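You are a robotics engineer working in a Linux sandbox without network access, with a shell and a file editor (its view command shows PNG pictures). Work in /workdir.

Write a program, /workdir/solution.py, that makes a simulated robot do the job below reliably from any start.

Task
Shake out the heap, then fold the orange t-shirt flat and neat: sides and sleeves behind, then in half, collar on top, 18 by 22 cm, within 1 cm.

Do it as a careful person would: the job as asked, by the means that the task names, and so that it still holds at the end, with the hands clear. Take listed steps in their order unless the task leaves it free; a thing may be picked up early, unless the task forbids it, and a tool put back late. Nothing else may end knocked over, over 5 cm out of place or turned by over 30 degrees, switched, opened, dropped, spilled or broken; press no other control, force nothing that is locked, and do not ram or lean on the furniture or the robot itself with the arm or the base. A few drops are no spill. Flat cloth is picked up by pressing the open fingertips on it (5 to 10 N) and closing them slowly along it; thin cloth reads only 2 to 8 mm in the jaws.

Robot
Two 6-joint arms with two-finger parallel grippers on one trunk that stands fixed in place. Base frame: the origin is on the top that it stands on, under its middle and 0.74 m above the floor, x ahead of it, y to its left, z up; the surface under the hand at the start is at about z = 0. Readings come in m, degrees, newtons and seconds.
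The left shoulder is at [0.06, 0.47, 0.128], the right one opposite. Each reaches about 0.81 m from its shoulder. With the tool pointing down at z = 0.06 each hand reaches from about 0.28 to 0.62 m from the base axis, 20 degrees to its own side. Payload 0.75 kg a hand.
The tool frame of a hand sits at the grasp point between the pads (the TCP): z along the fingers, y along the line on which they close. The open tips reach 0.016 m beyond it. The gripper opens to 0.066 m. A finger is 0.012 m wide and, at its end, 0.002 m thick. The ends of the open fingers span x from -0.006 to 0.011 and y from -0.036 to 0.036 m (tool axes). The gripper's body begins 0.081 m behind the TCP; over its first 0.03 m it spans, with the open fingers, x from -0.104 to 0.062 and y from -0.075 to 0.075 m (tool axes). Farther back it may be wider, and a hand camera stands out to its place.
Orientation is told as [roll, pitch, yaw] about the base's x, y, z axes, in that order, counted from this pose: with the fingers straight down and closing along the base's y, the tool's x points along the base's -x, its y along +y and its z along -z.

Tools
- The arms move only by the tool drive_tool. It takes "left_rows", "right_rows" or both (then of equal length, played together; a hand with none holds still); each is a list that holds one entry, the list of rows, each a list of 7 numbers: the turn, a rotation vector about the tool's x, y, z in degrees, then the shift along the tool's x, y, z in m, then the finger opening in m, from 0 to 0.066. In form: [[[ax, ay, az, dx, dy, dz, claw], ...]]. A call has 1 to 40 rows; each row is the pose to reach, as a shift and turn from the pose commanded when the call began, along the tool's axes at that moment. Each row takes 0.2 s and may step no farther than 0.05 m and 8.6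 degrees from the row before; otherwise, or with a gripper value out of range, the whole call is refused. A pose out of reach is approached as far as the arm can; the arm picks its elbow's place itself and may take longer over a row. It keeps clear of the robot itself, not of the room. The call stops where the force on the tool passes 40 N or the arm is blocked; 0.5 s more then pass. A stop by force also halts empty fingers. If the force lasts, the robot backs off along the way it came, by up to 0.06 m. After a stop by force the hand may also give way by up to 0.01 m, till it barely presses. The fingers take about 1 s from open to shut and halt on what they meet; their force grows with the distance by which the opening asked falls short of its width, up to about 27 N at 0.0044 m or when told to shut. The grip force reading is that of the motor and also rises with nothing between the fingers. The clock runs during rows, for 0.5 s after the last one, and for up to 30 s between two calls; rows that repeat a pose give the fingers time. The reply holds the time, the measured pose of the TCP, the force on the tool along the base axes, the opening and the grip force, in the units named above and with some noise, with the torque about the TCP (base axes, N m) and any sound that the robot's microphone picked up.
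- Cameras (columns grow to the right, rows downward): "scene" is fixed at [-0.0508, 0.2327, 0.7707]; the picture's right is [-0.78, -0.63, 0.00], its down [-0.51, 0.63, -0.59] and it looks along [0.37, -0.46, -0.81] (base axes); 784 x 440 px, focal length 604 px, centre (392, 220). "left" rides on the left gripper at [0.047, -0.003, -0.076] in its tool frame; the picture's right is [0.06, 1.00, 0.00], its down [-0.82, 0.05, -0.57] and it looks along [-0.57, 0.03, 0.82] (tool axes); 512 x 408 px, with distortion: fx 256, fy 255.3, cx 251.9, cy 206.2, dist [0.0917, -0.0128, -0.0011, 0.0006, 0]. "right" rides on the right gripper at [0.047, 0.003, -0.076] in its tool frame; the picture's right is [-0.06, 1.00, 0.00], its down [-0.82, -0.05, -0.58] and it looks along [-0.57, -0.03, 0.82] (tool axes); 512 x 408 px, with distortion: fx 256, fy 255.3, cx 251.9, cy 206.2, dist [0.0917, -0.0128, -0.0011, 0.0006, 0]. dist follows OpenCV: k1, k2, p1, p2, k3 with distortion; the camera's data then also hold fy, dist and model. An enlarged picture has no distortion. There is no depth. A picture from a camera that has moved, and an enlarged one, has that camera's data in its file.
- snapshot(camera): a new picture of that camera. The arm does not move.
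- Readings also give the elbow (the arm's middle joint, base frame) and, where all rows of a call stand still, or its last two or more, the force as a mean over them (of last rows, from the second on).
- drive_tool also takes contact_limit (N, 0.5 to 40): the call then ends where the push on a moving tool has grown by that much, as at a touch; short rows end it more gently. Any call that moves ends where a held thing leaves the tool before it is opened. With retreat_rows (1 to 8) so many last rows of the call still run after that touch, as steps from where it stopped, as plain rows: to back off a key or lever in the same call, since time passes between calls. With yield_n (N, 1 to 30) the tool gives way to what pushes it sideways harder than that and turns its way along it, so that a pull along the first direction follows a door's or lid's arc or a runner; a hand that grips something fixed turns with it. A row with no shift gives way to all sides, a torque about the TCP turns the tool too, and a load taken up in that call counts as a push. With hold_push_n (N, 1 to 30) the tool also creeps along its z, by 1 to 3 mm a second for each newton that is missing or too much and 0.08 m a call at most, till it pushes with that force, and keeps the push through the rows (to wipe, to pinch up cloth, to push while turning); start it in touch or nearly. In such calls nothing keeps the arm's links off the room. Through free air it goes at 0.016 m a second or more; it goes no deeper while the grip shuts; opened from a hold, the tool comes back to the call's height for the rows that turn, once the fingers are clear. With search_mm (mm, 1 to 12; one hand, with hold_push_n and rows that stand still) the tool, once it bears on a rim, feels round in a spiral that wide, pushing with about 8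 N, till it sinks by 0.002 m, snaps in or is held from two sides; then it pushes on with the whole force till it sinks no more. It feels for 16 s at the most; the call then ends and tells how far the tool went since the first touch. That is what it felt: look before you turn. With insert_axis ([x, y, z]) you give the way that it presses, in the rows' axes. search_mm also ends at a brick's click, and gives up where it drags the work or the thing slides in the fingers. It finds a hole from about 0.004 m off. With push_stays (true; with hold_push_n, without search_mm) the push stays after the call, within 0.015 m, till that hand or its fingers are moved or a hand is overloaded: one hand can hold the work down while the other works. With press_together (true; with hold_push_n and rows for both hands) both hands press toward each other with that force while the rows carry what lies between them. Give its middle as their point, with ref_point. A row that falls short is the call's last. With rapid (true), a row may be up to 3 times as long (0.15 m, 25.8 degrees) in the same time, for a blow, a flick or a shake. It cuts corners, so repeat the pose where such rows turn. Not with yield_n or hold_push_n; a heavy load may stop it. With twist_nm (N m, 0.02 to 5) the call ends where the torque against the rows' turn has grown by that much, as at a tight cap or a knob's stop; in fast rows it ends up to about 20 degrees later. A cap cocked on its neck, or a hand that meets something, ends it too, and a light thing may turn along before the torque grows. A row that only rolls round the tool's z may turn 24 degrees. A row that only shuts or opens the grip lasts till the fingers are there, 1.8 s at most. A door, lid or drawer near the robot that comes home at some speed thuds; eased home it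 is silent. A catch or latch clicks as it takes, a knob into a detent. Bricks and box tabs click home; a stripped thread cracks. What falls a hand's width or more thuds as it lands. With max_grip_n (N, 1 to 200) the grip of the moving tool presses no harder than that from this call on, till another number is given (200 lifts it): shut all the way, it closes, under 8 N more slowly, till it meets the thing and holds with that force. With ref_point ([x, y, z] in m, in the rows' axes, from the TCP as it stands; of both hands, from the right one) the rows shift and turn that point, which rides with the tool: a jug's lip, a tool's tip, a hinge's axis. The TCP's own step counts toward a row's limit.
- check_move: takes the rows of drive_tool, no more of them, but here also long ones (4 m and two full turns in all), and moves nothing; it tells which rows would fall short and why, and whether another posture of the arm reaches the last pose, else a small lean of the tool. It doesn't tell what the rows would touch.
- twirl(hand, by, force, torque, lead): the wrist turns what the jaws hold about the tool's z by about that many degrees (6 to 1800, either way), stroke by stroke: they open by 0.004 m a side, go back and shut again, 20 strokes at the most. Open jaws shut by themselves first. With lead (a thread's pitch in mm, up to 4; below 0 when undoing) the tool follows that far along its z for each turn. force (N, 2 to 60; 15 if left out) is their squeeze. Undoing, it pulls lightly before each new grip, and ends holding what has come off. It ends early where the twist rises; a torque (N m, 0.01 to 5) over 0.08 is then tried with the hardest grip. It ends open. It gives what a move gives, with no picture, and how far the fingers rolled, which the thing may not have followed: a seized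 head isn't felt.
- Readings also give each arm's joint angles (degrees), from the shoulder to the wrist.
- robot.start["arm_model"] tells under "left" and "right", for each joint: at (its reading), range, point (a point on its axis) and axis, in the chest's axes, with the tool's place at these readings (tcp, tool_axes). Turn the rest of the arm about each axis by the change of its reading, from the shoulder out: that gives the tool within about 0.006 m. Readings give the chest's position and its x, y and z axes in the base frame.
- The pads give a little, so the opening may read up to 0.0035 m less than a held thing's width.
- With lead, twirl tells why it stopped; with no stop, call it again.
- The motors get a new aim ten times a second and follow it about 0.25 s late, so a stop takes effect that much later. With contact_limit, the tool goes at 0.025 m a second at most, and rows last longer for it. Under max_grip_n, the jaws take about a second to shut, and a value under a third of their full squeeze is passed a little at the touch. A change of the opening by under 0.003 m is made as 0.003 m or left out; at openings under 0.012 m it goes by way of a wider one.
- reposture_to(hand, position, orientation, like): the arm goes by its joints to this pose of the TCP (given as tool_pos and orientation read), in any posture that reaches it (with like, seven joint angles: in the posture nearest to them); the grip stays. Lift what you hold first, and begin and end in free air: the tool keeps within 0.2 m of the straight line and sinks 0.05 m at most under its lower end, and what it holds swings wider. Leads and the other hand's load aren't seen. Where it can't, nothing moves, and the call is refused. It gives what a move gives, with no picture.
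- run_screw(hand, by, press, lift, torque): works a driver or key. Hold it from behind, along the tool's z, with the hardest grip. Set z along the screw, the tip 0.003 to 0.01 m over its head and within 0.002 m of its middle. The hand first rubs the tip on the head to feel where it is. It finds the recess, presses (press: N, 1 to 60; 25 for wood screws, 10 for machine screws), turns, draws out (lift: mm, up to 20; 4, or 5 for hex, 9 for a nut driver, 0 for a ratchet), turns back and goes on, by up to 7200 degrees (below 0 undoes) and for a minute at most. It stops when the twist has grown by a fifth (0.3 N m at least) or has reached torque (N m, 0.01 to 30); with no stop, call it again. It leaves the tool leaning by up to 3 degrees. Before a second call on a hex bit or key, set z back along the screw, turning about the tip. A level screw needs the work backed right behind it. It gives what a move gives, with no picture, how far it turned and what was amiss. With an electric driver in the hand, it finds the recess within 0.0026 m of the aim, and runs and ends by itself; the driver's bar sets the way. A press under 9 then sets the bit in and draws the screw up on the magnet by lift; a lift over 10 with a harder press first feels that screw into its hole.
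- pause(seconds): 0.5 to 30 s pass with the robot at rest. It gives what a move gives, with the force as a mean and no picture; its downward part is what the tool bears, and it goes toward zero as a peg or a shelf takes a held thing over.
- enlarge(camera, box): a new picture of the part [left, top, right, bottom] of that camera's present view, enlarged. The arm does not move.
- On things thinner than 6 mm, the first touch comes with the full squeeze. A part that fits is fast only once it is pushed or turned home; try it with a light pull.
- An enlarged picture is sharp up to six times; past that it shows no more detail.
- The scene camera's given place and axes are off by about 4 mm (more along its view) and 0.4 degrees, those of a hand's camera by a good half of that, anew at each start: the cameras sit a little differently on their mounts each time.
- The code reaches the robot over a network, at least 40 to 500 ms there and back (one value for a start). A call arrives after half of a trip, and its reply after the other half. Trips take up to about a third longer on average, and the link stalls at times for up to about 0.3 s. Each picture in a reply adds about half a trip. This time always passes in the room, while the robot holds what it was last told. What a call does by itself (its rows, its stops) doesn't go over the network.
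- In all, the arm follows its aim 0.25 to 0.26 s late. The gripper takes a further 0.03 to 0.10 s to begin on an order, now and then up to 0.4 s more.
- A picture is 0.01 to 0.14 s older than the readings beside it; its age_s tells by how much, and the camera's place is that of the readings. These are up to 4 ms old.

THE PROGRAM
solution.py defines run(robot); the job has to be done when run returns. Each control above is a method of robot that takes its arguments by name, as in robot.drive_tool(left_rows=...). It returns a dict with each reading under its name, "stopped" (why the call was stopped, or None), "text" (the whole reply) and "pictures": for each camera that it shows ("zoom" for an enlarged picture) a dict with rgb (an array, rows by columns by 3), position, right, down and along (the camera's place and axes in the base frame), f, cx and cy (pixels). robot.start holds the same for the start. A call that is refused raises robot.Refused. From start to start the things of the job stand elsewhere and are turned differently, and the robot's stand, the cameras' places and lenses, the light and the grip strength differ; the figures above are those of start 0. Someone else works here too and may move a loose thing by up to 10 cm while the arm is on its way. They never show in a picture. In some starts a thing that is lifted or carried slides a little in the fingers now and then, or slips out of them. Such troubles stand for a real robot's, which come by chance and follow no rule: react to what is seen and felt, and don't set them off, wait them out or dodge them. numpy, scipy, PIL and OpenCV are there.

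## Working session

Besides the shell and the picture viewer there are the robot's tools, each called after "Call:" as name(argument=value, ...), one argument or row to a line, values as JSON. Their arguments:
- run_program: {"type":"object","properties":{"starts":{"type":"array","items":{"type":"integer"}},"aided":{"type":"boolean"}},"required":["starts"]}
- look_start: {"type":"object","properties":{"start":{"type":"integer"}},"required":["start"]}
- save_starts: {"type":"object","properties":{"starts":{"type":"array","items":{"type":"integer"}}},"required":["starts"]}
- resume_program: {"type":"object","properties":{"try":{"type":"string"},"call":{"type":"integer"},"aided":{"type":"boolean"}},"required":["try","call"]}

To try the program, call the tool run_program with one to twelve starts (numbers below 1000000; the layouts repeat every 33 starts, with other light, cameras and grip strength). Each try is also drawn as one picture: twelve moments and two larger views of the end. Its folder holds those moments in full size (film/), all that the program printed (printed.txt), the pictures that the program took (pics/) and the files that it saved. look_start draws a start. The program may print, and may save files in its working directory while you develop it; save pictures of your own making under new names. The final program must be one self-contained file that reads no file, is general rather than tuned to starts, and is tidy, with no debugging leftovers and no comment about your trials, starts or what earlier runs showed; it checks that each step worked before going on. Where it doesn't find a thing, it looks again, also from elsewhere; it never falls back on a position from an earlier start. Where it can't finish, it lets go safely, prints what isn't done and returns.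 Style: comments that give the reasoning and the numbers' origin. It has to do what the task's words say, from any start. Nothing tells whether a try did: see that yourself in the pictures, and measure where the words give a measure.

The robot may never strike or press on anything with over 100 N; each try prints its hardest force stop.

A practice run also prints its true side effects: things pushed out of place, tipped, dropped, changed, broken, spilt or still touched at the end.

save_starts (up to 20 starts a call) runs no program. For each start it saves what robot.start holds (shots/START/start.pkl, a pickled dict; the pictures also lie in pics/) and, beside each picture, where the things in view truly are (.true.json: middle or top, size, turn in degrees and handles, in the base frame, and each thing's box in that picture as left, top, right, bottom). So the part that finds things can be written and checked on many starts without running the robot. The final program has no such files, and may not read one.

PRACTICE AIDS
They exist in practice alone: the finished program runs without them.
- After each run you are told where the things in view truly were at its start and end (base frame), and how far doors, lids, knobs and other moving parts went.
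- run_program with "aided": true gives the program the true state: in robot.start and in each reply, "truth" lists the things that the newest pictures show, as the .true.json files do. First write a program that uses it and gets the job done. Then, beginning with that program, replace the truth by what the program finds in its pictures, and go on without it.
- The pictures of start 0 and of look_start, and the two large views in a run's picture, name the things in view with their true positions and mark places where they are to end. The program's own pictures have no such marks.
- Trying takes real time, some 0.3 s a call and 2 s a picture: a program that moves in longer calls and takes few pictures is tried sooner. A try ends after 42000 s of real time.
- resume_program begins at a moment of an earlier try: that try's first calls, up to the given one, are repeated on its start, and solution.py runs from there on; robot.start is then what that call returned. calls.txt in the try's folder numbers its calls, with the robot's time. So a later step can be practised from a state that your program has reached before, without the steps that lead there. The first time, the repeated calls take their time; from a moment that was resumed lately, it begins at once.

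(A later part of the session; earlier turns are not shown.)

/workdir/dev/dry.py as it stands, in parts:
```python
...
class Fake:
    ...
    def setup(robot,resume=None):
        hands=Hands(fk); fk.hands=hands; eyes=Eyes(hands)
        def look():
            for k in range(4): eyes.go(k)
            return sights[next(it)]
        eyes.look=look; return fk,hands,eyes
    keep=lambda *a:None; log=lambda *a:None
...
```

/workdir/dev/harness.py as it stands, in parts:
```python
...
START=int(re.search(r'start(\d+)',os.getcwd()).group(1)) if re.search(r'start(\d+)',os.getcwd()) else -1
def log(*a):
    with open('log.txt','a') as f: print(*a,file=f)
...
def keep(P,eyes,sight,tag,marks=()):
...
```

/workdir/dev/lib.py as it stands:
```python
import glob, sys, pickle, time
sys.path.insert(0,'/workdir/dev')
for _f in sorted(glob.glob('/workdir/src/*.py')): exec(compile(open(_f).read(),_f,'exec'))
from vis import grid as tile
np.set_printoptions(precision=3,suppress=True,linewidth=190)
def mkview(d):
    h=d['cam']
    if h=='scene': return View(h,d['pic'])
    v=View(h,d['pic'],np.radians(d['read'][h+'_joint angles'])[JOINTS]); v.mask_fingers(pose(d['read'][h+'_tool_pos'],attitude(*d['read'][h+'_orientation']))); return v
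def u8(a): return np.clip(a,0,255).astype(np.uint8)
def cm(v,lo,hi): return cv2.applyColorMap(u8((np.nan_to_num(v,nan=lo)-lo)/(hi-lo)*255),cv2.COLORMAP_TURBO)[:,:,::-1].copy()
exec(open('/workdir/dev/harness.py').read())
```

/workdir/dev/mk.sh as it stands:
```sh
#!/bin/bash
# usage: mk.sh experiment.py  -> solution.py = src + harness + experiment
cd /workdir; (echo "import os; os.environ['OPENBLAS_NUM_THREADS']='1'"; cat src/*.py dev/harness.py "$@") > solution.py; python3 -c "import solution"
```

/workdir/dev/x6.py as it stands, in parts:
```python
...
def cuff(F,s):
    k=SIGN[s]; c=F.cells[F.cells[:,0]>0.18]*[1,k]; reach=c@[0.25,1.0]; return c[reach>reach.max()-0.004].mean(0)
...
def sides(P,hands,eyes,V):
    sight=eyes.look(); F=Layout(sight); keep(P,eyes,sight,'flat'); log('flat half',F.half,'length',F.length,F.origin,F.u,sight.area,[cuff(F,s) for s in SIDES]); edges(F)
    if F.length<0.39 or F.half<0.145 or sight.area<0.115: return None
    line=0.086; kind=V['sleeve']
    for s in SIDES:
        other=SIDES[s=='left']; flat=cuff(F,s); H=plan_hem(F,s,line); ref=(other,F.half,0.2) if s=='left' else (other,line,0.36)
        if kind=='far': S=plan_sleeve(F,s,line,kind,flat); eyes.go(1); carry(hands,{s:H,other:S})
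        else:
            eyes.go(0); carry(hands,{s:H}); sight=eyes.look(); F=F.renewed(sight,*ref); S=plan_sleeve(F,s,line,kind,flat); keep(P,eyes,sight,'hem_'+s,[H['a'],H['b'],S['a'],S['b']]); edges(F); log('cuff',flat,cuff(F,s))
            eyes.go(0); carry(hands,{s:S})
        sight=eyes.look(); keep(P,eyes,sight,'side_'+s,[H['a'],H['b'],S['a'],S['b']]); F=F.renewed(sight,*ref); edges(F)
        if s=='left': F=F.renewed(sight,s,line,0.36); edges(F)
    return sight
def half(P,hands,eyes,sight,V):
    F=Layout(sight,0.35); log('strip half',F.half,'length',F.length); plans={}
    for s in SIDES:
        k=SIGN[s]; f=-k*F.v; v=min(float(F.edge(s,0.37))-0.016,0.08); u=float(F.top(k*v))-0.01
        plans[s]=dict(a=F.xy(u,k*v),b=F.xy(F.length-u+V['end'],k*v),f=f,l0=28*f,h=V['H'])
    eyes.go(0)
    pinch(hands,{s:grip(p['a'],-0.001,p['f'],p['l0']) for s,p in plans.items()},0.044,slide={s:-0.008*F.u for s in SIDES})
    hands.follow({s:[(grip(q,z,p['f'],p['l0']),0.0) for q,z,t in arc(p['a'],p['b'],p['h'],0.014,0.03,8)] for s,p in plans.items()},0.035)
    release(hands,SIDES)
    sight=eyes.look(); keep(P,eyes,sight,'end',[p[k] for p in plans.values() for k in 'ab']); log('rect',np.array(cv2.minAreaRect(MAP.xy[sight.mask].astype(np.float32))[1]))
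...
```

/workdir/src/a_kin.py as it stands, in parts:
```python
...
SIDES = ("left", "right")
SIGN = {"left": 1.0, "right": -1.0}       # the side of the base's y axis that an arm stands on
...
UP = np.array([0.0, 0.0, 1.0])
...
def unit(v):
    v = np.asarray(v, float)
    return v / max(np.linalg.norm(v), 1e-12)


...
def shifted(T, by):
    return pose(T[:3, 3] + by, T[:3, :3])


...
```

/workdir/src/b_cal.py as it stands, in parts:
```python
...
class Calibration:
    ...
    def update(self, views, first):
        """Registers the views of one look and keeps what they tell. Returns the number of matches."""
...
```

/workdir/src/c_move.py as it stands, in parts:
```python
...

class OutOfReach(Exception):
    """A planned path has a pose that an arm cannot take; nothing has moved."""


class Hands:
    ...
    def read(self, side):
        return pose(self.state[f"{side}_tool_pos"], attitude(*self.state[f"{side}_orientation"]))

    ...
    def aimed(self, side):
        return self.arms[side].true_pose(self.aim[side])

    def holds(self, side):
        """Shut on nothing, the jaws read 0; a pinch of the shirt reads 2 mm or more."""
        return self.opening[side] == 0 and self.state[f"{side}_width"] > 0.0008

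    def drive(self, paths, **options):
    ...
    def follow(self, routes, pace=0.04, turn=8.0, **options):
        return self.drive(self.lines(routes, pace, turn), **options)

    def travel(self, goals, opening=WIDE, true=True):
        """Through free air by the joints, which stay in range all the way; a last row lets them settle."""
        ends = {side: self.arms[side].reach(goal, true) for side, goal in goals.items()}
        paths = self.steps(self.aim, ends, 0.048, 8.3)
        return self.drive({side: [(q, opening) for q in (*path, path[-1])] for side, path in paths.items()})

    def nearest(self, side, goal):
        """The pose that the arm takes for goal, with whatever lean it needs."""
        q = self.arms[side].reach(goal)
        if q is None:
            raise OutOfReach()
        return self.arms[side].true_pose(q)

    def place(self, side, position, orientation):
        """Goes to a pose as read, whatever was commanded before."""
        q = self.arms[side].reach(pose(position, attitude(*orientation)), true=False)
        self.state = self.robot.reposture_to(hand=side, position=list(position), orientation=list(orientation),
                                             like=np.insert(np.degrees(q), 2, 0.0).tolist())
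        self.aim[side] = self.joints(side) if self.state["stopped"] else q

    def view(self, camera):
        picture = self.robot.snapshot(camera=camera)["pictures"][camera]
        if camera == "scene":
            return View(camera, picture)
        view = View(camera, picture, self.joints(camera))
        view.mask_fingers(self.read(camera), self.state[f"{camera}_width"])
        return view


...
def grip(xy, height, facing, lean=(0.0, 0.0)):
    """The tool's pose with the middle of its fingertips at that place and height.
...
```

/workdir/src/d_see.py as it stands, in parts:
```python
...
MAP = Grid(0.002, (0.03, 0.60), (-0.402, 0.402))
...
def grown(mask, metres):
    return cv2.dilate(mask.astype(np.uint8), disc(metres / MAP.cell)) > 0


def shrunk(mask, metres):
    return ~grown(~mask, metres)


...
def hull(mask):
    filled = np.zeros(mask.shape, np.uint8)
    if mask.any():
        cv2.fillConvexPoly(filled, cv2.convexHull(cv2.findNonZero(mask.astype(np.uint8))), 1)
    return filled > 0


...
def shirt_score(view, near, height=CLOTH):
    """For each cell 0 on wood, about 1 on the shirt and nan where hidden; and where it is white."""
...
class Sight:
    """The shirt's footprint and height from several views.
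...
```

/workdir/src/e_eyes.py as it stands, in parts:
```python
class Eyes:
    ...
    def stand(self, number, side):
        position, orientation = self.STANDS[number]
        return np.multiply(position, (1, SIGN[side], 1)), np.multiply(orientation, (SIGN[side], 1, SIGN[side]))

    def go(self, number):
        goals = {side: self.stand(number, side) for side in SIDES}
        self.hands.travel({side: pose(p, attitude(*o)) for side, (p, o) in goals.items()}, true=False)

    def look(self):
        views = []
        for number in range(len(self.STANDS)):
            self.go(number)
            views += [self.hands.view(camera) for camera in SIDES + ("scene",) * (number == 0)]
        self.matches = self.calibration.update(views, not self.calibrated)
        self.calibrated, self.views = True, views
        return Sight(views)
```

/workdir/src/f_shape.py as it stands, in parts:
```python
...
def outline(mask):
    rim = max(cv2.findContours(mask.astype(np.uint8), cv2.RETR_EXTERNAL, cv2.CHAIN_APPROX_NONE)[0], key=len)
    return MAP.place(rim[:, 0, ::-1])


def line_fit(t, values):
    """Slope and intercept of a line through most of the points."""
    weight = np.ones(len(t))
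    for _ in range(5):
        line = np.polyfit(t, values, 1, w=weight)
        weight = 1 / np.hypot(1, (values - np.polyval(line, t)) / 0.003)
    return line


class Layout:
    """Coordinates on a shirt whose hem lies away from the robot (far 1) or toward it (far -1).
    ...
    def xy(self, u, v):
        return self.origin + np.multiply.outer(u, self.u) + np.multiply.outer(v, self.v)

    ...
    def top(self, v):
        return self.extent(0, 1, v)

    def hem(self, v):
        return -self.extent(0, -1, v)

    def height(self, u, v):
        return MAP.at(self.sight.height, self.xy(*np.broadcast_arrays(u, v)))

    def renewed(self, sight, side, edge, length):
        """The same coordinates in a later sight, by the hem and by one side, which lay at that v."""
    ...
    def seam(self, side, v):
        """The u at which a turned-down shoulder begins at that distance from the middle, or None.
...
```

View /tmp/m.png

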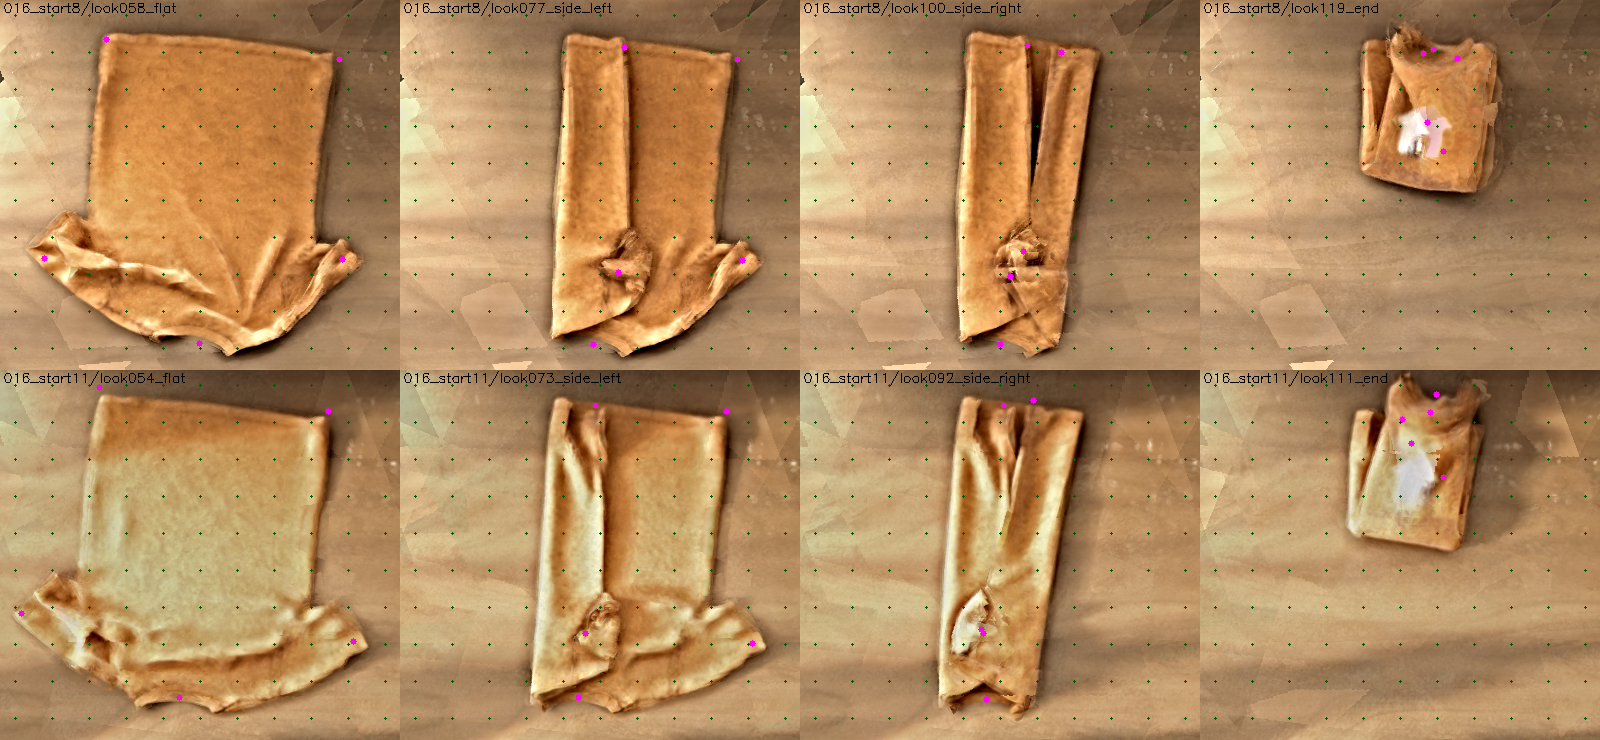

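```bash
cd /workdir; python3 - <<'E'
s=open('src/c_move.py').read()
s=s.replace('''    def holds(self, side):
        """Shut on nothing, the jaws read 0; a pinch of the shirt reads 2 mm or more."""
        return self.opening[side] == 0 and self.state[f"{side}_width"] > 0.0008
''','''    def holds(self, side, least=0.0008):
        """Shut on nothing, the jaws read 0; a pinch of the shirt reads 2 mm or more."""
        return self.opening[side] == 0 and self.state[f"{side}_width"] > least
''')
s=s.replace('''    def view(self, camera):''','''    def shut(self, goals, opening, slide):
        """Closes the jaws over a second while the tools slide; True if each then holds cloth well."""
        self.follow({side: [(shifted(T, share * np.r_[slide[side], 0.0]), (1 - share) * opening)
                            for share in (0.2, 0.4, 0.6, 0.8, 1.0, 1.0, 1.0)] for side, T in goals.items()}, max_grip_n=25)
        for _ in range(4):                      # the gripper is sometimes late
            if all(not self.holds(side) or self.state[f"{side}_finger_force"] > 6 for side in goals):
                break
            self.follow({side: [(self.aimed(side), 0.0)] * 2 for side in goals})
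        return all(self.holds(side, FIRM) for side in goals)

    def let_go(self, sides, opening=0.035):
        """Opens only so far that the fingers push no cloth aside, then rises."""
        self.follow({side: [(self.aimed(side), opening)] for side in sides})
        self.follow({side: [(shifted(self.aimed(side), 0.09 * UP), opening)] for side in sides}, 0.03)

    def view(self, camera):''')
s=s.replace('''class OutOfReach(''','''FIRM = 0.0017                             # a pinch that reads less holds only the tip of a pleat


class OutOfReach(''')
s+='''

def swing(a, b, height, landing, facing, leans):
    """Poses on an arc from a over to b, as a page is turned, going from one lean to the other."""
    shares = np.arange(1, 9) / 8
    return [grip(a + (b - a) * (1 - np.cos(np.pi * t)) / 2, (1 - t) * 0.014 + t * landing + height * np.sin(np.pi * t),
                 facing, (1 - t) * leans[0] + t * leans[1]) for t in shares]
'''
open('src/c_move.py','w').write(s)
s=open('src/e_eyes.py').read()
s=s.replace('''        self.calibrated, self.views = True, views
        return Sight(views)
''','''        self.calibrated, self.views, self.sight = True, views, Sight(views)
        return self.sight

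    def moved(self):
        """How far the shirt's outline has shifted in the scene camera since the last look, roughly."""
        then, now = next(view for view in self.views if view.camera == "scene"), self.hands.view("scene")
        now.true, near = then.true, grown(hull(self.sight.mask), 0.03)
        old, new = (shirt_score(view, near)[0] for view in (then, now))
        changed = grown(shrunk((old > 0.6) & (new < 0.25) | (old < 0.15) & (new > 0.7), 0.002), 0.002) & near
        rim = self.sight.mask & ~shrunk(self.sight.mask, MAP.cell) & np.isfinite(old + new)
        return MAP.cell * changed.sum() / max(rim.sum(), 100)
''')
open('src/e_eyes.py','w').write(s)
s=open('src/f_shape.py').read()
s=s.replace('''def line_fit(''','''def far_ends(sight):
    """For each hand a spot just inside one of the outline's two farthest ends, and the way outward."""
    rim, cells = outline(sight.mask), MAP.xy[sight.mask]
    apart = np.linalg.norm(rim[:, None] - rim[None], axis=2)
    ends = sorted(rim[list(np.unravel_index(apart.argmax(), apart.shape))], key=lambda end: -end[1])
    found = {}
    for side, end in zip(SIDES, ends):
        outward = SIGN[side] * unit(ends[0] - ends[1])
        found[side] = cells[((end - cells) @ outward < 0.03) & (np.linalg.norm(cells - end, axis=1) < 0.05)].mean(0), outward
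    return found


def line_fit(''')
s=s.replace('''    def height(self, u, v):''','''    def cuff(self, side):
        """The outer corner of a sleeve, as u and distance from the middle."""
        cells = self.cells[self.cells[:, 0] > 0.18] * [1.0, SIGN[side]]
        reach = cells @ [0.25, 1.0]
        return cells[reach > reach.max() - 0.004].mean(0)

    def height(self, u, v):''')
open('src/f_shape.py','w').write(s)
E
cat > src/g_work.py <<'E'


# ---------------------------------------------------------------- the work

V = {}


class Folder:
    """The steps of the job. Each returns whether the hands did their part; a look then tells the result."""

    def __init__(self, hands, eyes):
        self.hands, self.eyes = hands, eyes

    def pinch(self, goals, opening, slide=None, above=0.08):
        """Presses the open fingertips on the cloth and shuts them. Lets go again unless all hold."""
        hands = self.hands
        goals = {side: hands.nearest(side, T) for side, T in goals.items()}
        # A leaning finger touches with its corner, 0.008 m from its middle.
        goals = {side: shifted(T, 0.008 * abs(T[2, 0]) * UP) for side, T in goals.items()}
        self.eyes.go(0)
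        down = (hands.travel({side: shifted(T, above * UP) for side, T in goals.items()}, opening)
                and hands.follow({side: [(shifted(T, 0.02 * UP), opening), (T, opening)] for side, T in goals.items()}, 0.025))
        if down and self.eyes.moved() < 0.02 and hands.shut(goals, opening, slide or dict.fromkeys(goals, (0.0, 0.0))):
            return True
        hands.let_go(list(goals), opening)
        return False

    def carry(self, paths):
        """Takes the pinched cloth along these poses and lets go. If a hand loses it, all go back."""
        hands, count = self.hands, len(next(iter(paths.values())))
        starts = {side: shifted(hands.aimed(side), 0.015 * UP) for side in paths}
        for first, last in ((0, 2), (2, 5), (5, count)):
            arrived = hands.follow({side: [(T, 0.0) for T in path[first:last]] for side, path in paths.items()}, 0.028)
            if last < count and not (arrived and all(hands.holds(side) for side in paths)):
                hands.follow({side: [(T, 0.0) for T in path[:last - 1][::-1] + [starts[side]]] for side, path in paths.items()}, 0.028)
                hands.let_go(list(paths))
                return False
        hands.let_go(list(paths))
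        return True

    def shake_out(self, sight):
        """Lifts the shirt by the two ends that stick out, its sleeves, shakes it and lays it down."""
        hands = self.hands

        def held(x, half, z, inward, forward=0.0):
            return {side: (grip((x, SIGN[side] * half), z, (0, -SIGN[side]), (forward, -SIGN[side] * inward)), 0.0) for side in SIDES}

        def along(stops, *pace, **options):
            arrived = hands.follow({side: [stop[side] for stop in stops] for side in SIDES}, *pace, **options)
            return arrived and all(hands.holds(side) for side in SIDES)

        if not self.pinch({side: grip(xy, -0.001, -out, -15 * out) for side, (xy, out) in far_ends(sight).items()}, 0.045, above=0.13):
            return False
        raised = {side: (shifted(hands.aimed(side), 0.10 * UP), 0.0) for side in SIDES}
        done = (along([raised, held(0.30, 0.17, 0.30, 30), held(0.32, 0.23, 0.45, 50)], 0.045)
                and along([held(x, 0.23, z, 50) for x, z in [(0.38, 0.41), (0.28, 0.46)] * 2 + [(0.34, 0.44)]], 0.125, 25, rapid=True)
                and along([held(0.55, 0.235, 0.36, 35, 20), held(0.54, 0.235, 0.29, 30, 10), held(0.46, 0.235, 0.19, 20),
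                           held(0.28, 0.235, 0.025, 15)], 0.035))
        if not done:
            along([held(0.30, 0.235, 0.03, 15)], 0.035)
        hands.let_go(SIDES, 0.045)
        return done

    def open_collar(self, shirt, deeper):
        v, goals, paths = V["v"], {}, {}
        for side in SIDES:
            k, inward = SIGN[side], -SIGN[side] * shirt.v
            a = shirt.xy(shirt.seam(side, v) + V["bite"][0], k * v)
            goals[side] = grip(a, 0.0075 - deeper, inward, 20 * inward - 5 * shirt.u)
            u = 0.435 - 0.47 * v
            paths[side] = swing(a, shirt.xy(u, k * (v + 0.005)), V["arc"], 0.035, inward, [20 * inward] * 2)
            paths[side].append(grip(shirt.xy(u + 0.022, k * (v + 0.005)), 0.015, inward, 20 * inward))
        return self.pinch(goals, V["bite"][1]) and self.carry(paths)

    def fold_hem(self, shirt, side, line, deeper):
        k, inward = SIGN[side], -SIGN[side] * shirt.v
        edge = float(shirt.edge(side, 0.025))
        u = float(shirt.hem(k * (edge - 0.015))) + 0.016
        inset, opening, slide, use, lean = V["hem"]
        a, b = shirt.xy(u, k * (edge - inset)), shirt.xy(0.016, k * (2 * line - shirt.half + use))
        forward = -15 * shirt.u
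        return (self.pinch({side: grip(a, -0.001 - deeper, -shirt.u, forward)}, opening, {side: slide * inward})
                and self.carry({side: swing(a + slide * inward, b, 0.055, 0.02, -shirt.u, [forward, forward - lean * inward])}))

    def fold_sleeve(self, shirt, side, line, flat, deeper):
        k, inward = SIGN[side], -SIGN[side] * shirt.v
        u, v = shirt.cuff(side)
        lost = v - float(shirt.edge(side, u - V["cuff"]))
        a = shirt.xy(u - V["cuff"], k * (v - max(lost + 0.004, 0.012)))
        b = shirt.xy(flat[0] - V["cuff"] + 0.004, k * (2 * line - flat[1] + max(lost - 0.008, 0) + 0.02))
        return (self.pinch({side: grip(a, -0.001 - deeper, -shirt.u)}, 0.036, {side: 0.01 * inward})
                and self.carry({side: swing(a + 0.01 * inward, b, 0.7 * (v - 0.012 - line), 0.022, -shirt.u, [0 * inward, -25 * inward])}))

    def fold_half(self, strip, deeper):
        goals, paths = {}, {}
        for side in SIDES:
            k, inward = SIGN[side], -SIGN[side] * strip.v
            v = np.clip(float(strip.edge(side, 0.37)) - 0.016, 0.06, 0.08)
            u = float(strip.top(k * v)) - V["top"]
            a, b = strip.xy(u, k * v), strip.xy(2 * 0.218 - u + V["end"], k * v)
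            goals[side] = grip(a, -0.001 - deeper, inward, 28 * inward)
            paths[side] = swing(a, b, 0.16, 0.035, inward, [28 * inward] * 2)
        return self.pinch(goals, 0.044, dict.fromkeys(SIDES, -0.008 * strip.u)) and self.carry(paths)
E
cat > dev/x7.py <<'E'

def edges(F): 
    us=np.arange(0.02,0.40,0.04); log('EDGES',*[(F.edge(s,us)*1000).round().astype(int) for s in SIDES],F.origin,F.u)
def spy(obj,name,tag):
    f=getattr(obj,name)
    def g(*a,**k):
        r=f(*a,**k); log(tag,r,[obj.state[s+'_width'] for s in SIDES] if hasattr(obj,'state') else ''); return r
    setattr(obj,name,g)
def run(robot):
    P,hands,eyes=setup(robot); n=START%12; W=Folder(hands,eyes); spy(hands,'shut','PINCH'); spy(eyes,'moved','MOVED'); spy(W,'carry','CARRY')
    V.update(v=(0.085,0.105)[n%2],arc=(0.08,0.11)[n//2%2],bite=((0.020,0.044),(0.016,0.036),(0.024,0.048))[n//4],
             order=('sh','sh','hs')[n%3],cuff=(0.012,0.032)[n//3%2],hem=((0.0,0.03,0.010,0.02,20),(0.005,0.036,0.012,0.026,0))[n//6],top=(0.01,0.018)[n%2],end=(-0.02,-0.01)[n%2])
    log(V)
    for s in SIDES: hands.place(s,*eyes.stand(0,s))
    def look(tag):
        sight=eyes.look(); keep(P,eyes,sight,tag); return sight
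    for k in range(3):
        if W.shake_out(look('heap')): break
    for k in range(3):
        if W.open_collar(Layout(look('flop')),0.0015*k): break
    sight=look('flat'); F=Layout(sight); log('flat half',F.half,'length',F.length,F.origin,F.u,sight.area,[F.cuff(s) for s in SIDES]); edges(F)
    if F.length<0.39 or F.half<0.145 or sight.area<0.11: return
    for s in SIDES:
        other=SIDES[s=='left']; flat=F.cuff(s); ref=(other,F.half,0.2) if s=='left' else (other,0.087,0.36)
        for step in V['order']:
            for k in range(3):
                ok=W.fold_hem(F,s,0.088,0.002*k) if step=='h' else W.fold_sleeve(F,s,0.085,flat,0.002*k)
                sight=look('side_'+step+'_'+s); F=F.renewed(sight,*ref); edges(F)
                if ok: break
        if s=='left': F=F.renewed(sight,s,0.087,0.36); edges(F)
    for k in range(3):
        F=Layout(sight,0.35); log('strip half',F.half,'length',F.length)
        ok=W.fold_half(F,0.002*k); sight=look('end')
        if ok: break
    log('rect',np.array(cv2.minAreaRect(MAP.xy[sight.mask].astype(np.float32))[1]))
E
dev/mk.sh dev/x7.py; sed -i 's/        eyes.look=look; return fk,hands,eyes/        eyes.look=look; eyes.moved=lambda:0.0; return fk,hands,eyes/; s/r\[side+._width.\]=max(s.hands.opening\[side\],0.004)/r[side+"_width"]=max(s.hands.opening[side],0.004); r[side+"_finger_force"]=20/' dev/dry.py; python3 dev/dry.py dev/x7.py $(ls runs/016_start2/look*.pkl) 2>&1 | tail -30
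```

```text
0 ok 648 2.7
1 ok 648 2.4
2 ok 644 2.4
3 ok 644 2.4
4 ok 644 2.4
5 ok 638 2.4
6 ok 638 2.3
7 ok 638 2.5
8 ok 637 2.4
9 ok 634 2.5
10 ok 634 2.5
11 ok 631 2.4
```

```bash
cd /workdir; ls; ls runs | tail -20; wc -l src/*.py dev/*.py solution.py
```

```text
dev
pics
runs
shots
solution.py
src
start0
015_start2
015_start3
015_start4
015_start5
015_start6
015_start7
015_start8
015_start9
016_start0
016_start1
016_start10
016_start11
016_start2
016_start3
016_start4
016_start5
016_start6
016_start7
016_start8
016_start9
   130 src/a_kin.py
   268 src/b_cal.py
   147 src/c_move.py
   115 src/d_see.py
    38 src/e_eyes.py
   111 src/f_shape.py
   103 src/g_work.py
    64 dev/ba0.py
    49 dev/ba1.py
    29 dev/ba2.py
    56 dev/base0.py
    37 dev/dry.py
     8 dev/hall.py
    67 dev/harness.py
    20 dev/height.py
    27 dev/kin.py
    12 dev/lib.py
    17 dev/mont.py
    15 dev/segall.py
    11 dev/steps.py
    17 dev/views.py
    33 dev/vis.py
    49 dev/x1.py
   106 dev/x2.py
    89 dev/x3.py
   104 dev/x4.py
    68 dev/x5.py
    99 dev/x6.py
    35 dev/x7.py
    17 dev/zoom.py
  1015 solution.py
  2956 total
```

```bash
cd /workdir; cat src/g_work.py; cat dev/x7.py
```

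```text
# ---------------------------------------------------------------- the work

V = {}


class Folder:
    """The steps of the job. Each returns whether the hands did their part; a look then tells the result."""

    def __init__(self, hands, eyes):
        self.hands, self.eyes = hands, eyes

    def pinch(self, goals, opening, slide=None, above=0.08):
        """Presses the open fingertips on the cloth and shuts them. Lets go again unless all hold."""
        hands = self.hands
        goals = {side: hands.nearest(side, T) for side, T in goals.items()}
        # A leaning finger touches with its corner, 0.008 m from its middle.
        goals = {side: shifted(T, 0.008 * abs(T[2, 0]) * UP) for side, T in goals.items()}
        self.eyes.go(0)
        down = (hands.travel({side: shifted(T, above * UP) for side, T in goals.items()}, opening)
                and hands.follow({side: [(shifted(T, 0.02 * UP), opening), (T, opening)] for side, T in goals.items()}, 0.025))
        if down and self.eyes.moved() < 0.02 and hands.shut(goals, opening, slide or dict.fromkeys(goals, (0.0, 0.0))):
            return True
        hands.let_go(list(goals), opening)
        return False

    def carry(self, paths):
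        """Takes the pinched cloth along these poses and lets go. If a hand loses it, all go back."""
        hands, count = self.hands, len(next(iter(paths.values())))
        starts = {side: shifted(hands.aimed(side), 0.015 * UP) for side in paths}
        for first, last in ((0, 2), (2, 5), (5, count)):
            arrived = hands.follow({side: [(T, 0.0) for T in path[first:last]] for side, path in paths.items()}, 0.028)
            if last < count and not (arrived and all(hands.holds(side) for side in paths)):
                hands.follow({side: [(T, 0.0) for T in path[:last - 1][::-1] + [starts[side]]] for side, path in paths.items()}, 0.028)
                hands.let_go(list(paths))
                return False
        hands.let_go(list(paths))
        return True

    def shake_out(self, sight):
        """Lifts the shirt by the two ends that stick out, its sleeves, shakes it and lays it down."""
        hands = self.hands

        def held(x, half, z, inward, forward=0.0):
            return {side: (grip((x, SIGN[side] * half), z, (0, -SIGN[side]), (forward, -SIGN[side] * inward)), 0.0) for side in SIDES}

        def along(stops, *pace, **options):
            arrived = hands.follow({side: [stop[side] for stop in stops] for side in SIDES}, *pace, **options)
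            return arrived and all(hands.holds(side) for side in SIDES)

        if not self.pinch({side: grip(xy, -0.001, -out, -15 * out) for side, (xy, out) in far_ends(sight).items()}, 0.045, above=0.13):
            return False
        raised = {side: (shifted(hands.aimed(side), 0.10 * UP), 0.0) for side in SIDES}
        done = (along([raised, held(0.30, 0.17, 0.30, 30), held(0.32, 0.23, 0.45, 50)], 0.045)
                and along([held(x, 0.23, z, 50) for x, z in [(0.38, 0.41), (0.28, 0.46)] * 2 + [(0.34, 0.44)]], 0.125, 25, rapid=True)
                and along([held(0.55, 0.235, 0.36, 35, 20), held(0.54, 0.235, 0.29, 30, 10), held(0.46, 0.235, 0.19, 20),
                           held(0.28, 0.235, 0.025, 15)], 0.035))
        if not done:
            along([held(0.30, 0.235, 0.03, 15)], 0.035)
        hands.let_go(SIDES, 0.045)
        return done

    def open_collar(self, shirt, deeper):
        v, goals, paths = V["v"], {}, {}
        for side in SIDES:
            k, inward = SIGN[side], -SIGN[side] * shirt.v
            a = shirt.xy(shirt.seam(side, v) + V["bite"][0], k * v)
            goals[side] = grip(a, 0.0075 - deeper, inward, 20 * inward - 5 * shirt.u)
            u = 0.435 - 0.47 * v
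            paths[side] = swing(a, shirt.xy(u, k * (v + 0.005)), V["arc"], 0.035, inward, [20 * inward] * 2)
            paths[side].append(grip(shirt.xy(u + 0.022, k * (v + 0.005)), 0.015, inward, 20 * inward))
        return self.pinch(goals, V["bite"][1]) and self.carry(paths)

    def fold_hem(self, shirt, side, line, deeper):
        k, inward = SIGN[side], -SIGN[side] * shirt.v
        edge = float(shirt.edge(side, 0.025))
        u = float(shirt.hem(k * (edge - 0.015))) + 0.016
        inset, opening, slide, use, lean = V["hem"]
        a, b = shirt.xy(u, k * (edge - inset)), shirt.xy(0.016, k * (2 * line - shirt.half + use))
        forward = -15 * shirt.u
        return (self.pinch({side: grip(a, -0.001 - deeper, -shirt.u, forward)}, opening, {side: slide * inward})
                and self.carry({side: swing(a + slide * inward, b, 0.055, 0.02, -shirt.u, [forward, forward - lean * inward])}))

    def fold_sleeve(self, shirt, side, line, flat, deeper):
        k, inward = SIGN[side], -SIGN[side] * shirt.v
        u, v = shirt.cuff(side)
        lost = v - float(shirt.edge(side, u - V["cuff"]))
        a = shirt.xy(u - V["cuff"], k * (v - max(lost + 0.004, 0.012)))
        b = shirt.xy(flat[0] - V["cuff"] + 0.004, k * (2 * line - flat[1] + max(lost - 0.008, 0) + 0.02))
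        return (self.pinch({side: grip(a, -0.001 - deeper, -shirt.u)}, 0.036, {side: 0.01 * inward})
                and self.carry({side: swing(a + 0.01 * inward, b, 0.7 * (v - 0.012 - line), 0.022, -shirt.u, [0 * inward, -25 * inward])}))

    def fold_half(self, strip, deeper):
        goals, paths = {}, {}
        for side in SIDES:
            k, inward = SIGN[side], -SIGN[side] * strip.v
            v = np.clip(float(strip.edge(side, 0.37)) - 0.016, 0.06, 0.08)
            u = float(strip.top(k * v)) - V["top"]
            a, b = strip.xy(u, k * v), strip.xy(2 * 0.218 - u + V["end"], k * v)
            goals[side] = grip(a, -0.001 - deeper, inward, 28 * inward)
            paths[side] = swing(a, b, 0.16, 0.035, inward, [28 * inward] * 2)
        return self.pinch(goals, 0.044, dict.fromkeys(SIDES, -0.008 * strip.u)) and self.carry(paths)

def edges(F): 
    us=np.arange(0.02,0.40,0.04); log('EDGES',*[(F.edge(s,us)*1000).round().astype(int) for s in SIDES],F.origin,F.u)
def spy(obj,name,tag):
    f=getattr(obj,name)
    def g(*a,**k):
        r=f(*a,**k); log(tag,r,[obj.state[s+'_width'] for s in SIDES] if hasattr(obj,'state') else ''); return r
    setattr(obj,name,g)
def run(robot):
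    P,hands,eyes=setup(robot); n=START%12; W=Folder(hands,eyes); spy(hands,'shut','PINCH'); spy(eyes,'moved','MOVED'); spy(W,'carry','CARRY')
    V.update(v=(0.085,0.105)[n%2],arc=(0.08,0.11)[n//2%2],bite=((0.020,0.044),(0.016,0.036),(0.024,0.048))[n//4],
             order=('sh','sh','hs')[n%3],cuff=(0.012,0.032)[n//3%2],hem=((0.0,0.03,0.010,0.02,20),(0.005,0.036,0.012,0.026,0))[n//6],top=(0.01,0.018)[n%2],end=(-0.02,-0.01)[n%2])
    log(V)
    for s in SIDES: hands.place(s,*eyes.stand(0,s))
    def look(tag):
        sight=eyes.look(); keep(P,eyes,sight,tag); return sight
    for k in range(3):
        if W.shake_out(look('heap')): break
    for k in range(3):
        if W.open_collar(Layout(look('flop')),0.0015*k): break
    sight=look('flat'); F=Layout(sight); log('flat half',F.half,'length',F.length,F.origin,F.u,sight.area,[F.cuff(s) for s in SIDES]); edges(F)
    if F.length<0.39 or F.half<0.145 or sight.area<0.11: return
    for s in SIDES:
        other=SIDES[s=='left']; flat=F.cuff(s); ref=(other,F.half,0.2) if s=='left' else (other,0.087,0.36)
        for step in V['order']:
            for k in range(3):
                ok=W.fold_hem(F,s,0.088,0.002*k) if step=='h' else W.fold_sleeve(F,s,0.085,flat,0.002*k)
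                sight=look('side_'+step+'_'+s); F=F.renewed(sight,*ref); edges(F)
                if ok: break
        if s=='left': F=F.renewed(sight,s,0.087,0.36); edges(F)
    for k in range(3):
        F=Layout(sight,0.35); log('strip half',F.half,'length',F.length)
        ok=W.fold_half(F,0.002*k); sight=look('end')
        if ok: break
    log('rect',np.array(cv2.minAreaRect(MAP.xy[sight.mask].astype(np.float32))[1]))
```

Call:
run_program(
  starts=[0,1,2,3,4,5,6,7,8,9,10,11],
  aided=true,
)

```text
start 0: the program ran to its end; ended at 159 s after 102 calls; force stops 0; side effects: none; picture: runs/017_start0/film.png
truly, at the start (base frame, m): orange t-shirt middle [0.208, -0.078, 0.032], its own corners (two of the hem, then the upper outer ends) [[0.128, -0.077, 0.001], [0.201, -0.074, 0.001], [0.249, -0.18, 0.001], [0.159, 0.003, 0.001]], the middle of its top edge [0.29, -0.107, 0.005], 21% lying open
truly, at the end (base frame, m): orange t-shirt middle [0.349, 0.002, 0.007], its own corners (two of the hem, then the upper outer ends) [[0.543, 0.146, 0.002], [0.522, -0.168, 0.002], [0.273, -0.223, 0.003], [0.275, 0.236, 0.014]], the middle of its top edge [0.361, 0.008, 0.006], 68% lying open

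start 1: the program ran to its end; ended at 304 s after 176 calls; force stops 0; side effects: none; picture: runs/017_start1/film.png
truly, at the start (base frame, m): orange t-shirt middle [0.302, 0.021, 0.032], its own corners (two of the hem, then the upper outer ends) [[0.228, -0.007, 0.001], [0.295, 0.022, 0.001], [0.379, -0.059, 0.001], [0.227, 0.078, 0.001]], the middle of its top edge [0.389, 0.024, 0.005], 21% lying open
truly, at the end (base frame, m): orange t-shirt middle [0.434, 0.0, 0.015], its own corners (two of the hem, then the upper outer ends) [[0.487, 0.068, 0.01], [0.481, -0.098, 0.019], [0.488, 0.004, 0.007], [0.463, -0.038, 0.019]], the middle of its top edge [0.545, 0.005, 0.002], 27% lying open

start 2: the program ran to its end; ended at 305 s after 176 calls; force stops 0; side effects: none; picture: runs/017_start2/film.png
truly, at the start (base frame, m): orange t-shirt middle [0.203, 0.095, 0.032], its own corners (two of the hem, then the upper outer ends) [[0.125, 0.08, 0.001], [0.196, 0.097, 0.001], [0.265, 0.003, 0.001], [0.138, 0.164, 0.001]], the middle of its top edge [0.289, 0.083, 0.005], 20% lying open
truly, at the end (base frame, m): orange t-shirt middle [0.434, 0.009, 0.018], its own corners (two of the hem, then the upper outer ends) [[0.505, 0.055, 0.01], [0.51, -0.003, 0.011], [0.382, -0.025, 0.026], [0.428, 0.039, 0.027]], the middle of its top edge [0.512, -0.02, 0.032], 22% lying open

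start 3: the program ran to its end; ended at 286 s after 176 calls; force stops 0; side effects: none; picture: runs/017_start3/film.png
truly, at the start (base frame, m): orange t-shirt middle [0.303, 0.026, 0.032], its own corners (two of the hem, then the upper outer ends) [[0.227, 0.002, 0.001], [0.295, 0.027, 0.001], [0.375, -0.058, 0.001], [0.23, 0.087, 0.001]], the middle of its top edge [0.389, 0.024, 0.005], 21% lying open
truly, at the end (base frame, m): orange t-shirt middle [0.447, -0.019, 0.018], its own corners (two of the hem, then the upper outer ends) [[0.501, 0.104, 0.003], [0.494, -0.096, 0.01], [0.468, -0.064, 0.021], [0.469, -0.002, 0.013]], the middle of its top edge [0.557, -0.006, 0.002], 29% lying open

start 4: the program ran to its end; ended at 189 s after 99 calls; force stops 0; side effects: none; picture: runs/017_start4/film.png
truly, at the start (base frame, m): orange t-shirt middle [0.304, -0.003, 0.032], its own corners (two of the hem, then the upper outer ends) [[0.225, -0.01, 0.001], [0.297, 0.001, 0.001], [0.356, -0.1, 0.001], [0.247, 0.073, 0.001]], the middle of its top edge [0.388, -0.023, 0.005], 21% lying open
truly, at the end (base frame, m): orange t-shirt middle [0.354, -0.017, 0.007], its own corners (two of the hem, then the upper outer ends) [[0.549, 0.13, 0.003], [0.532, -0.186, 0.007], [0.272, -0.241, 0.015], [0.275, 0.208, 0.008]], the middle of its top edge [0.368, -0.017, 0.006], 68% lying open

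start 5: the program ran to its end; ended at 97 s after 61 calls; force stops 0; side effects: none; picture: runs/017_start5/film.png
truly, at the start (base frame, m): orange t-shirt middle [0.22, 0.104, 0.032], its own corners (two of the hem, then the upper outer ends) [[0.144, 0.127, 0.001], [0.215, 0.109, 0.001], [0.232, -0.006, 0.001], [0.195, 0.195, 0.001]], the middle of its top edge [0.291, 0.054, 0.005], 20% lying open
truly, at the end (base frame, m): orange t-shirt middle [0.228, 0.007, 0.008], its own corners (two of the hem, then the upper outer ends) [[0.434, -0.02, 0.005], [0.225, -0.165, 0.002], [0.172, -0.188, 0.013], [0.243, 0.238, 0.009]], the middle of its top edge [0.095, 0.047, 0.012], 67% lying open

start 6: the program ran to its end; ended at 303 s after 192 calls; force stops 0; side effects: none; picture: runs/017_start6/film.png
truly, at the start (base frame, m): orange t-shirt middle [0.315, -0.018, 0.032], its own corners (two of the hem, then the upper outer ends) [[0.236, -0.023, 0.001], [0.308, -0.014, 0.001], [0.365, -0.116, 0.001], [0.259, 0.059, 0.001]], the middle of its top edge [0.399, -0.04, 0.005], 20% lying open
truly, at the end (base frame, m): orange t-shirt middle [0.442, -0.005, 0.015], its own corners (two of the hem, then the upper outer ends) [[0.506, 0.017, 0.016], [0.491, -0.086, 0.013], [0.403, -0.03, 0.018], [0.493, 0.005, 0.015]], the middle of its top edge [0.562, -0.029, 0.002], 28% lying open

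start 7: the program ran to its end; ended at 249 s after 176 calls; force stops 0; side effects: none; picture: runs/017_start7/film.png
truly, at the start (base frame, m): orange t-shirt middle [0.313, 0.021, 0.032], its own corners (two of the hem, then the upper outer ends) [[0.236, 0.004, 0.001], [0.306, 0.023, 0.001], [0.378, -0.069, 0.001], [0.247, 0.088, 0.001]], the middle of its top edge [0.4, 0.011, 0.005], 20% lying open
truly, at the end (base frame, m): orange t-shirt middle [0.425, 0.024, 0.016], its own corners (two of the hem, then the upper outer ends) [[0.515, 0.048, 0.018], [0.483, -0.027, 0.015], [0.406, 0.019, 0.012], [0.448, 0.054, 0.011]], the middle of its top edge [0.536, 0.016, 0.002], 27% lying open

start 8: the program ran to its end; ended at 305 s after 184 calls; force stops 0; side effects: none; picture: runs/017_start8/film.png
truly, at the start (base frame, m): orange t-shirt middle [0.336, 0.028, 0.032], its own corners (two of the hem, then the upper outer ends) [[0.257, 0.04, 0.001], [0.33, 0.033, 0.001], [0.365, -0.078, 0.001], [0.297, 0.115, 0.001]], the middle of its top edge [0.413, -0.01, 0.005], 21% lying open
truly, at the end (base frame, m): orange t-shirt middle [0.434, 0.007, 0.016], its own corners (two of the hem, then the upper outer ends) [[0.511, 0.043, 0.009], [0.495, -0.011, 0.005], [0.423, -0.084, 0.006], [0.457, 0.087, 0.017]], the middle of its top edge [0.539, -0.015, 0.002], 27% lying open

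start 9: the program ran to its end; ended at 327 s after 176 calls; force stops 0; side effects: none; picture: runs/017_start9/film.png
truly, at the start (base frame, m): orange t-shirt middle [0.279, 0.018, 0.032], its own corners (two of the hem, then the upper outer ends) [[0.2, 0.021, 0.001], [0.273, 0.022, 0.001], [0.318, -0.085, 0.001], [0.232, 0.1, 0.001]], the middle of its top edge [0.36, -0.013, 0.005], 21% lying open
truly, at the end (base frame, m): orange t-shirt middle [0.417, -0.02, 0.016], its own corners (two of the hem, then the upper outer ends) [[0.497, 0.095, 0.002], [0.485, -0.085, 0.011], [0.379, -0.061, 0.02], [0.431, -0.063, 0.034]], the middle of its top edge [0.469, -0.056, 0.033], 27% lying open

start 10: the program ran to its end; ended at 372 s after 237 calls; force stops 0; side effects: none; picture: runs/017_start10/film.png
truly, at the start (base frame, m): orange t-shirt middle [0.337, 0.076, 0.032], its own corners (two of the hem, then the upper outer ends) [[0.263, 0.046, 0.001], [0.329, 0.077, 0.001], [0.415, -0.002, 0.001], [0.26, 0.131, 0.001]], the middle of its top edge [0.424, 0.081, 0.005], 21% lying open
truly, at the end (base frame, m): orange t-shirt middle [0.438, -0.014, 0.018], its own corners (two of the hem, then the upper outer ends) [[0.519, 0.071, 0.002], [0.469, -0.089, 0.01], [0.438, -0.028, 0.011], [0.437, 0.016, 0.012]], the middle of its top edge [0.547, -0.025, 0.002], 28% lying open

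start 11: the program ran to its end; ended at 239 s after 176 calls; force stops 0; side effects: none; picture: runs/017_start11/film.png
truly, at the start (base frame, m): orange t-shirt middle [0.293, -0.008, 0.032], its own corners (two of the hem, then the upper outer ends) [[0.215, -0.023, 0.001], [0.286, -0.006, 0.001], [0.354, -0.101, 0.001], [0.229, 0.061, 0.001]], the middle of its top edge [0.379, -0.021, 0.005], 21% lying open
truly, at the end (base frame, m): orange t-shirt middle [0.433, -0.001, 0.017], its own corners (two of the hem, then the upper outer ends) [[0.507, 0.022, 0.008], [0.515, -0.034, 0.008], [0.39, -0.013, 0.029], [0.432, 0.021, 0.019]], the middle of its top edge [0.499, -0.023, 0.023], 26% lying open
```

```bash
cd /workdir; for s in 0 1 2 3 4 5 6 7 8 9 10 11; do echo "=== $s"; grep -v -E "^(EDGES|  *[0-9 ]*\])" runs/017_start$s/printed.txt | cut -c1-220 | head -70; done | head -420
```

```text
=== 0
=== 1
=== 2
=== 3
=== 4
=== 5
=== 6
=== 7
=== 8
=== 9
=== 10
=== 11
```

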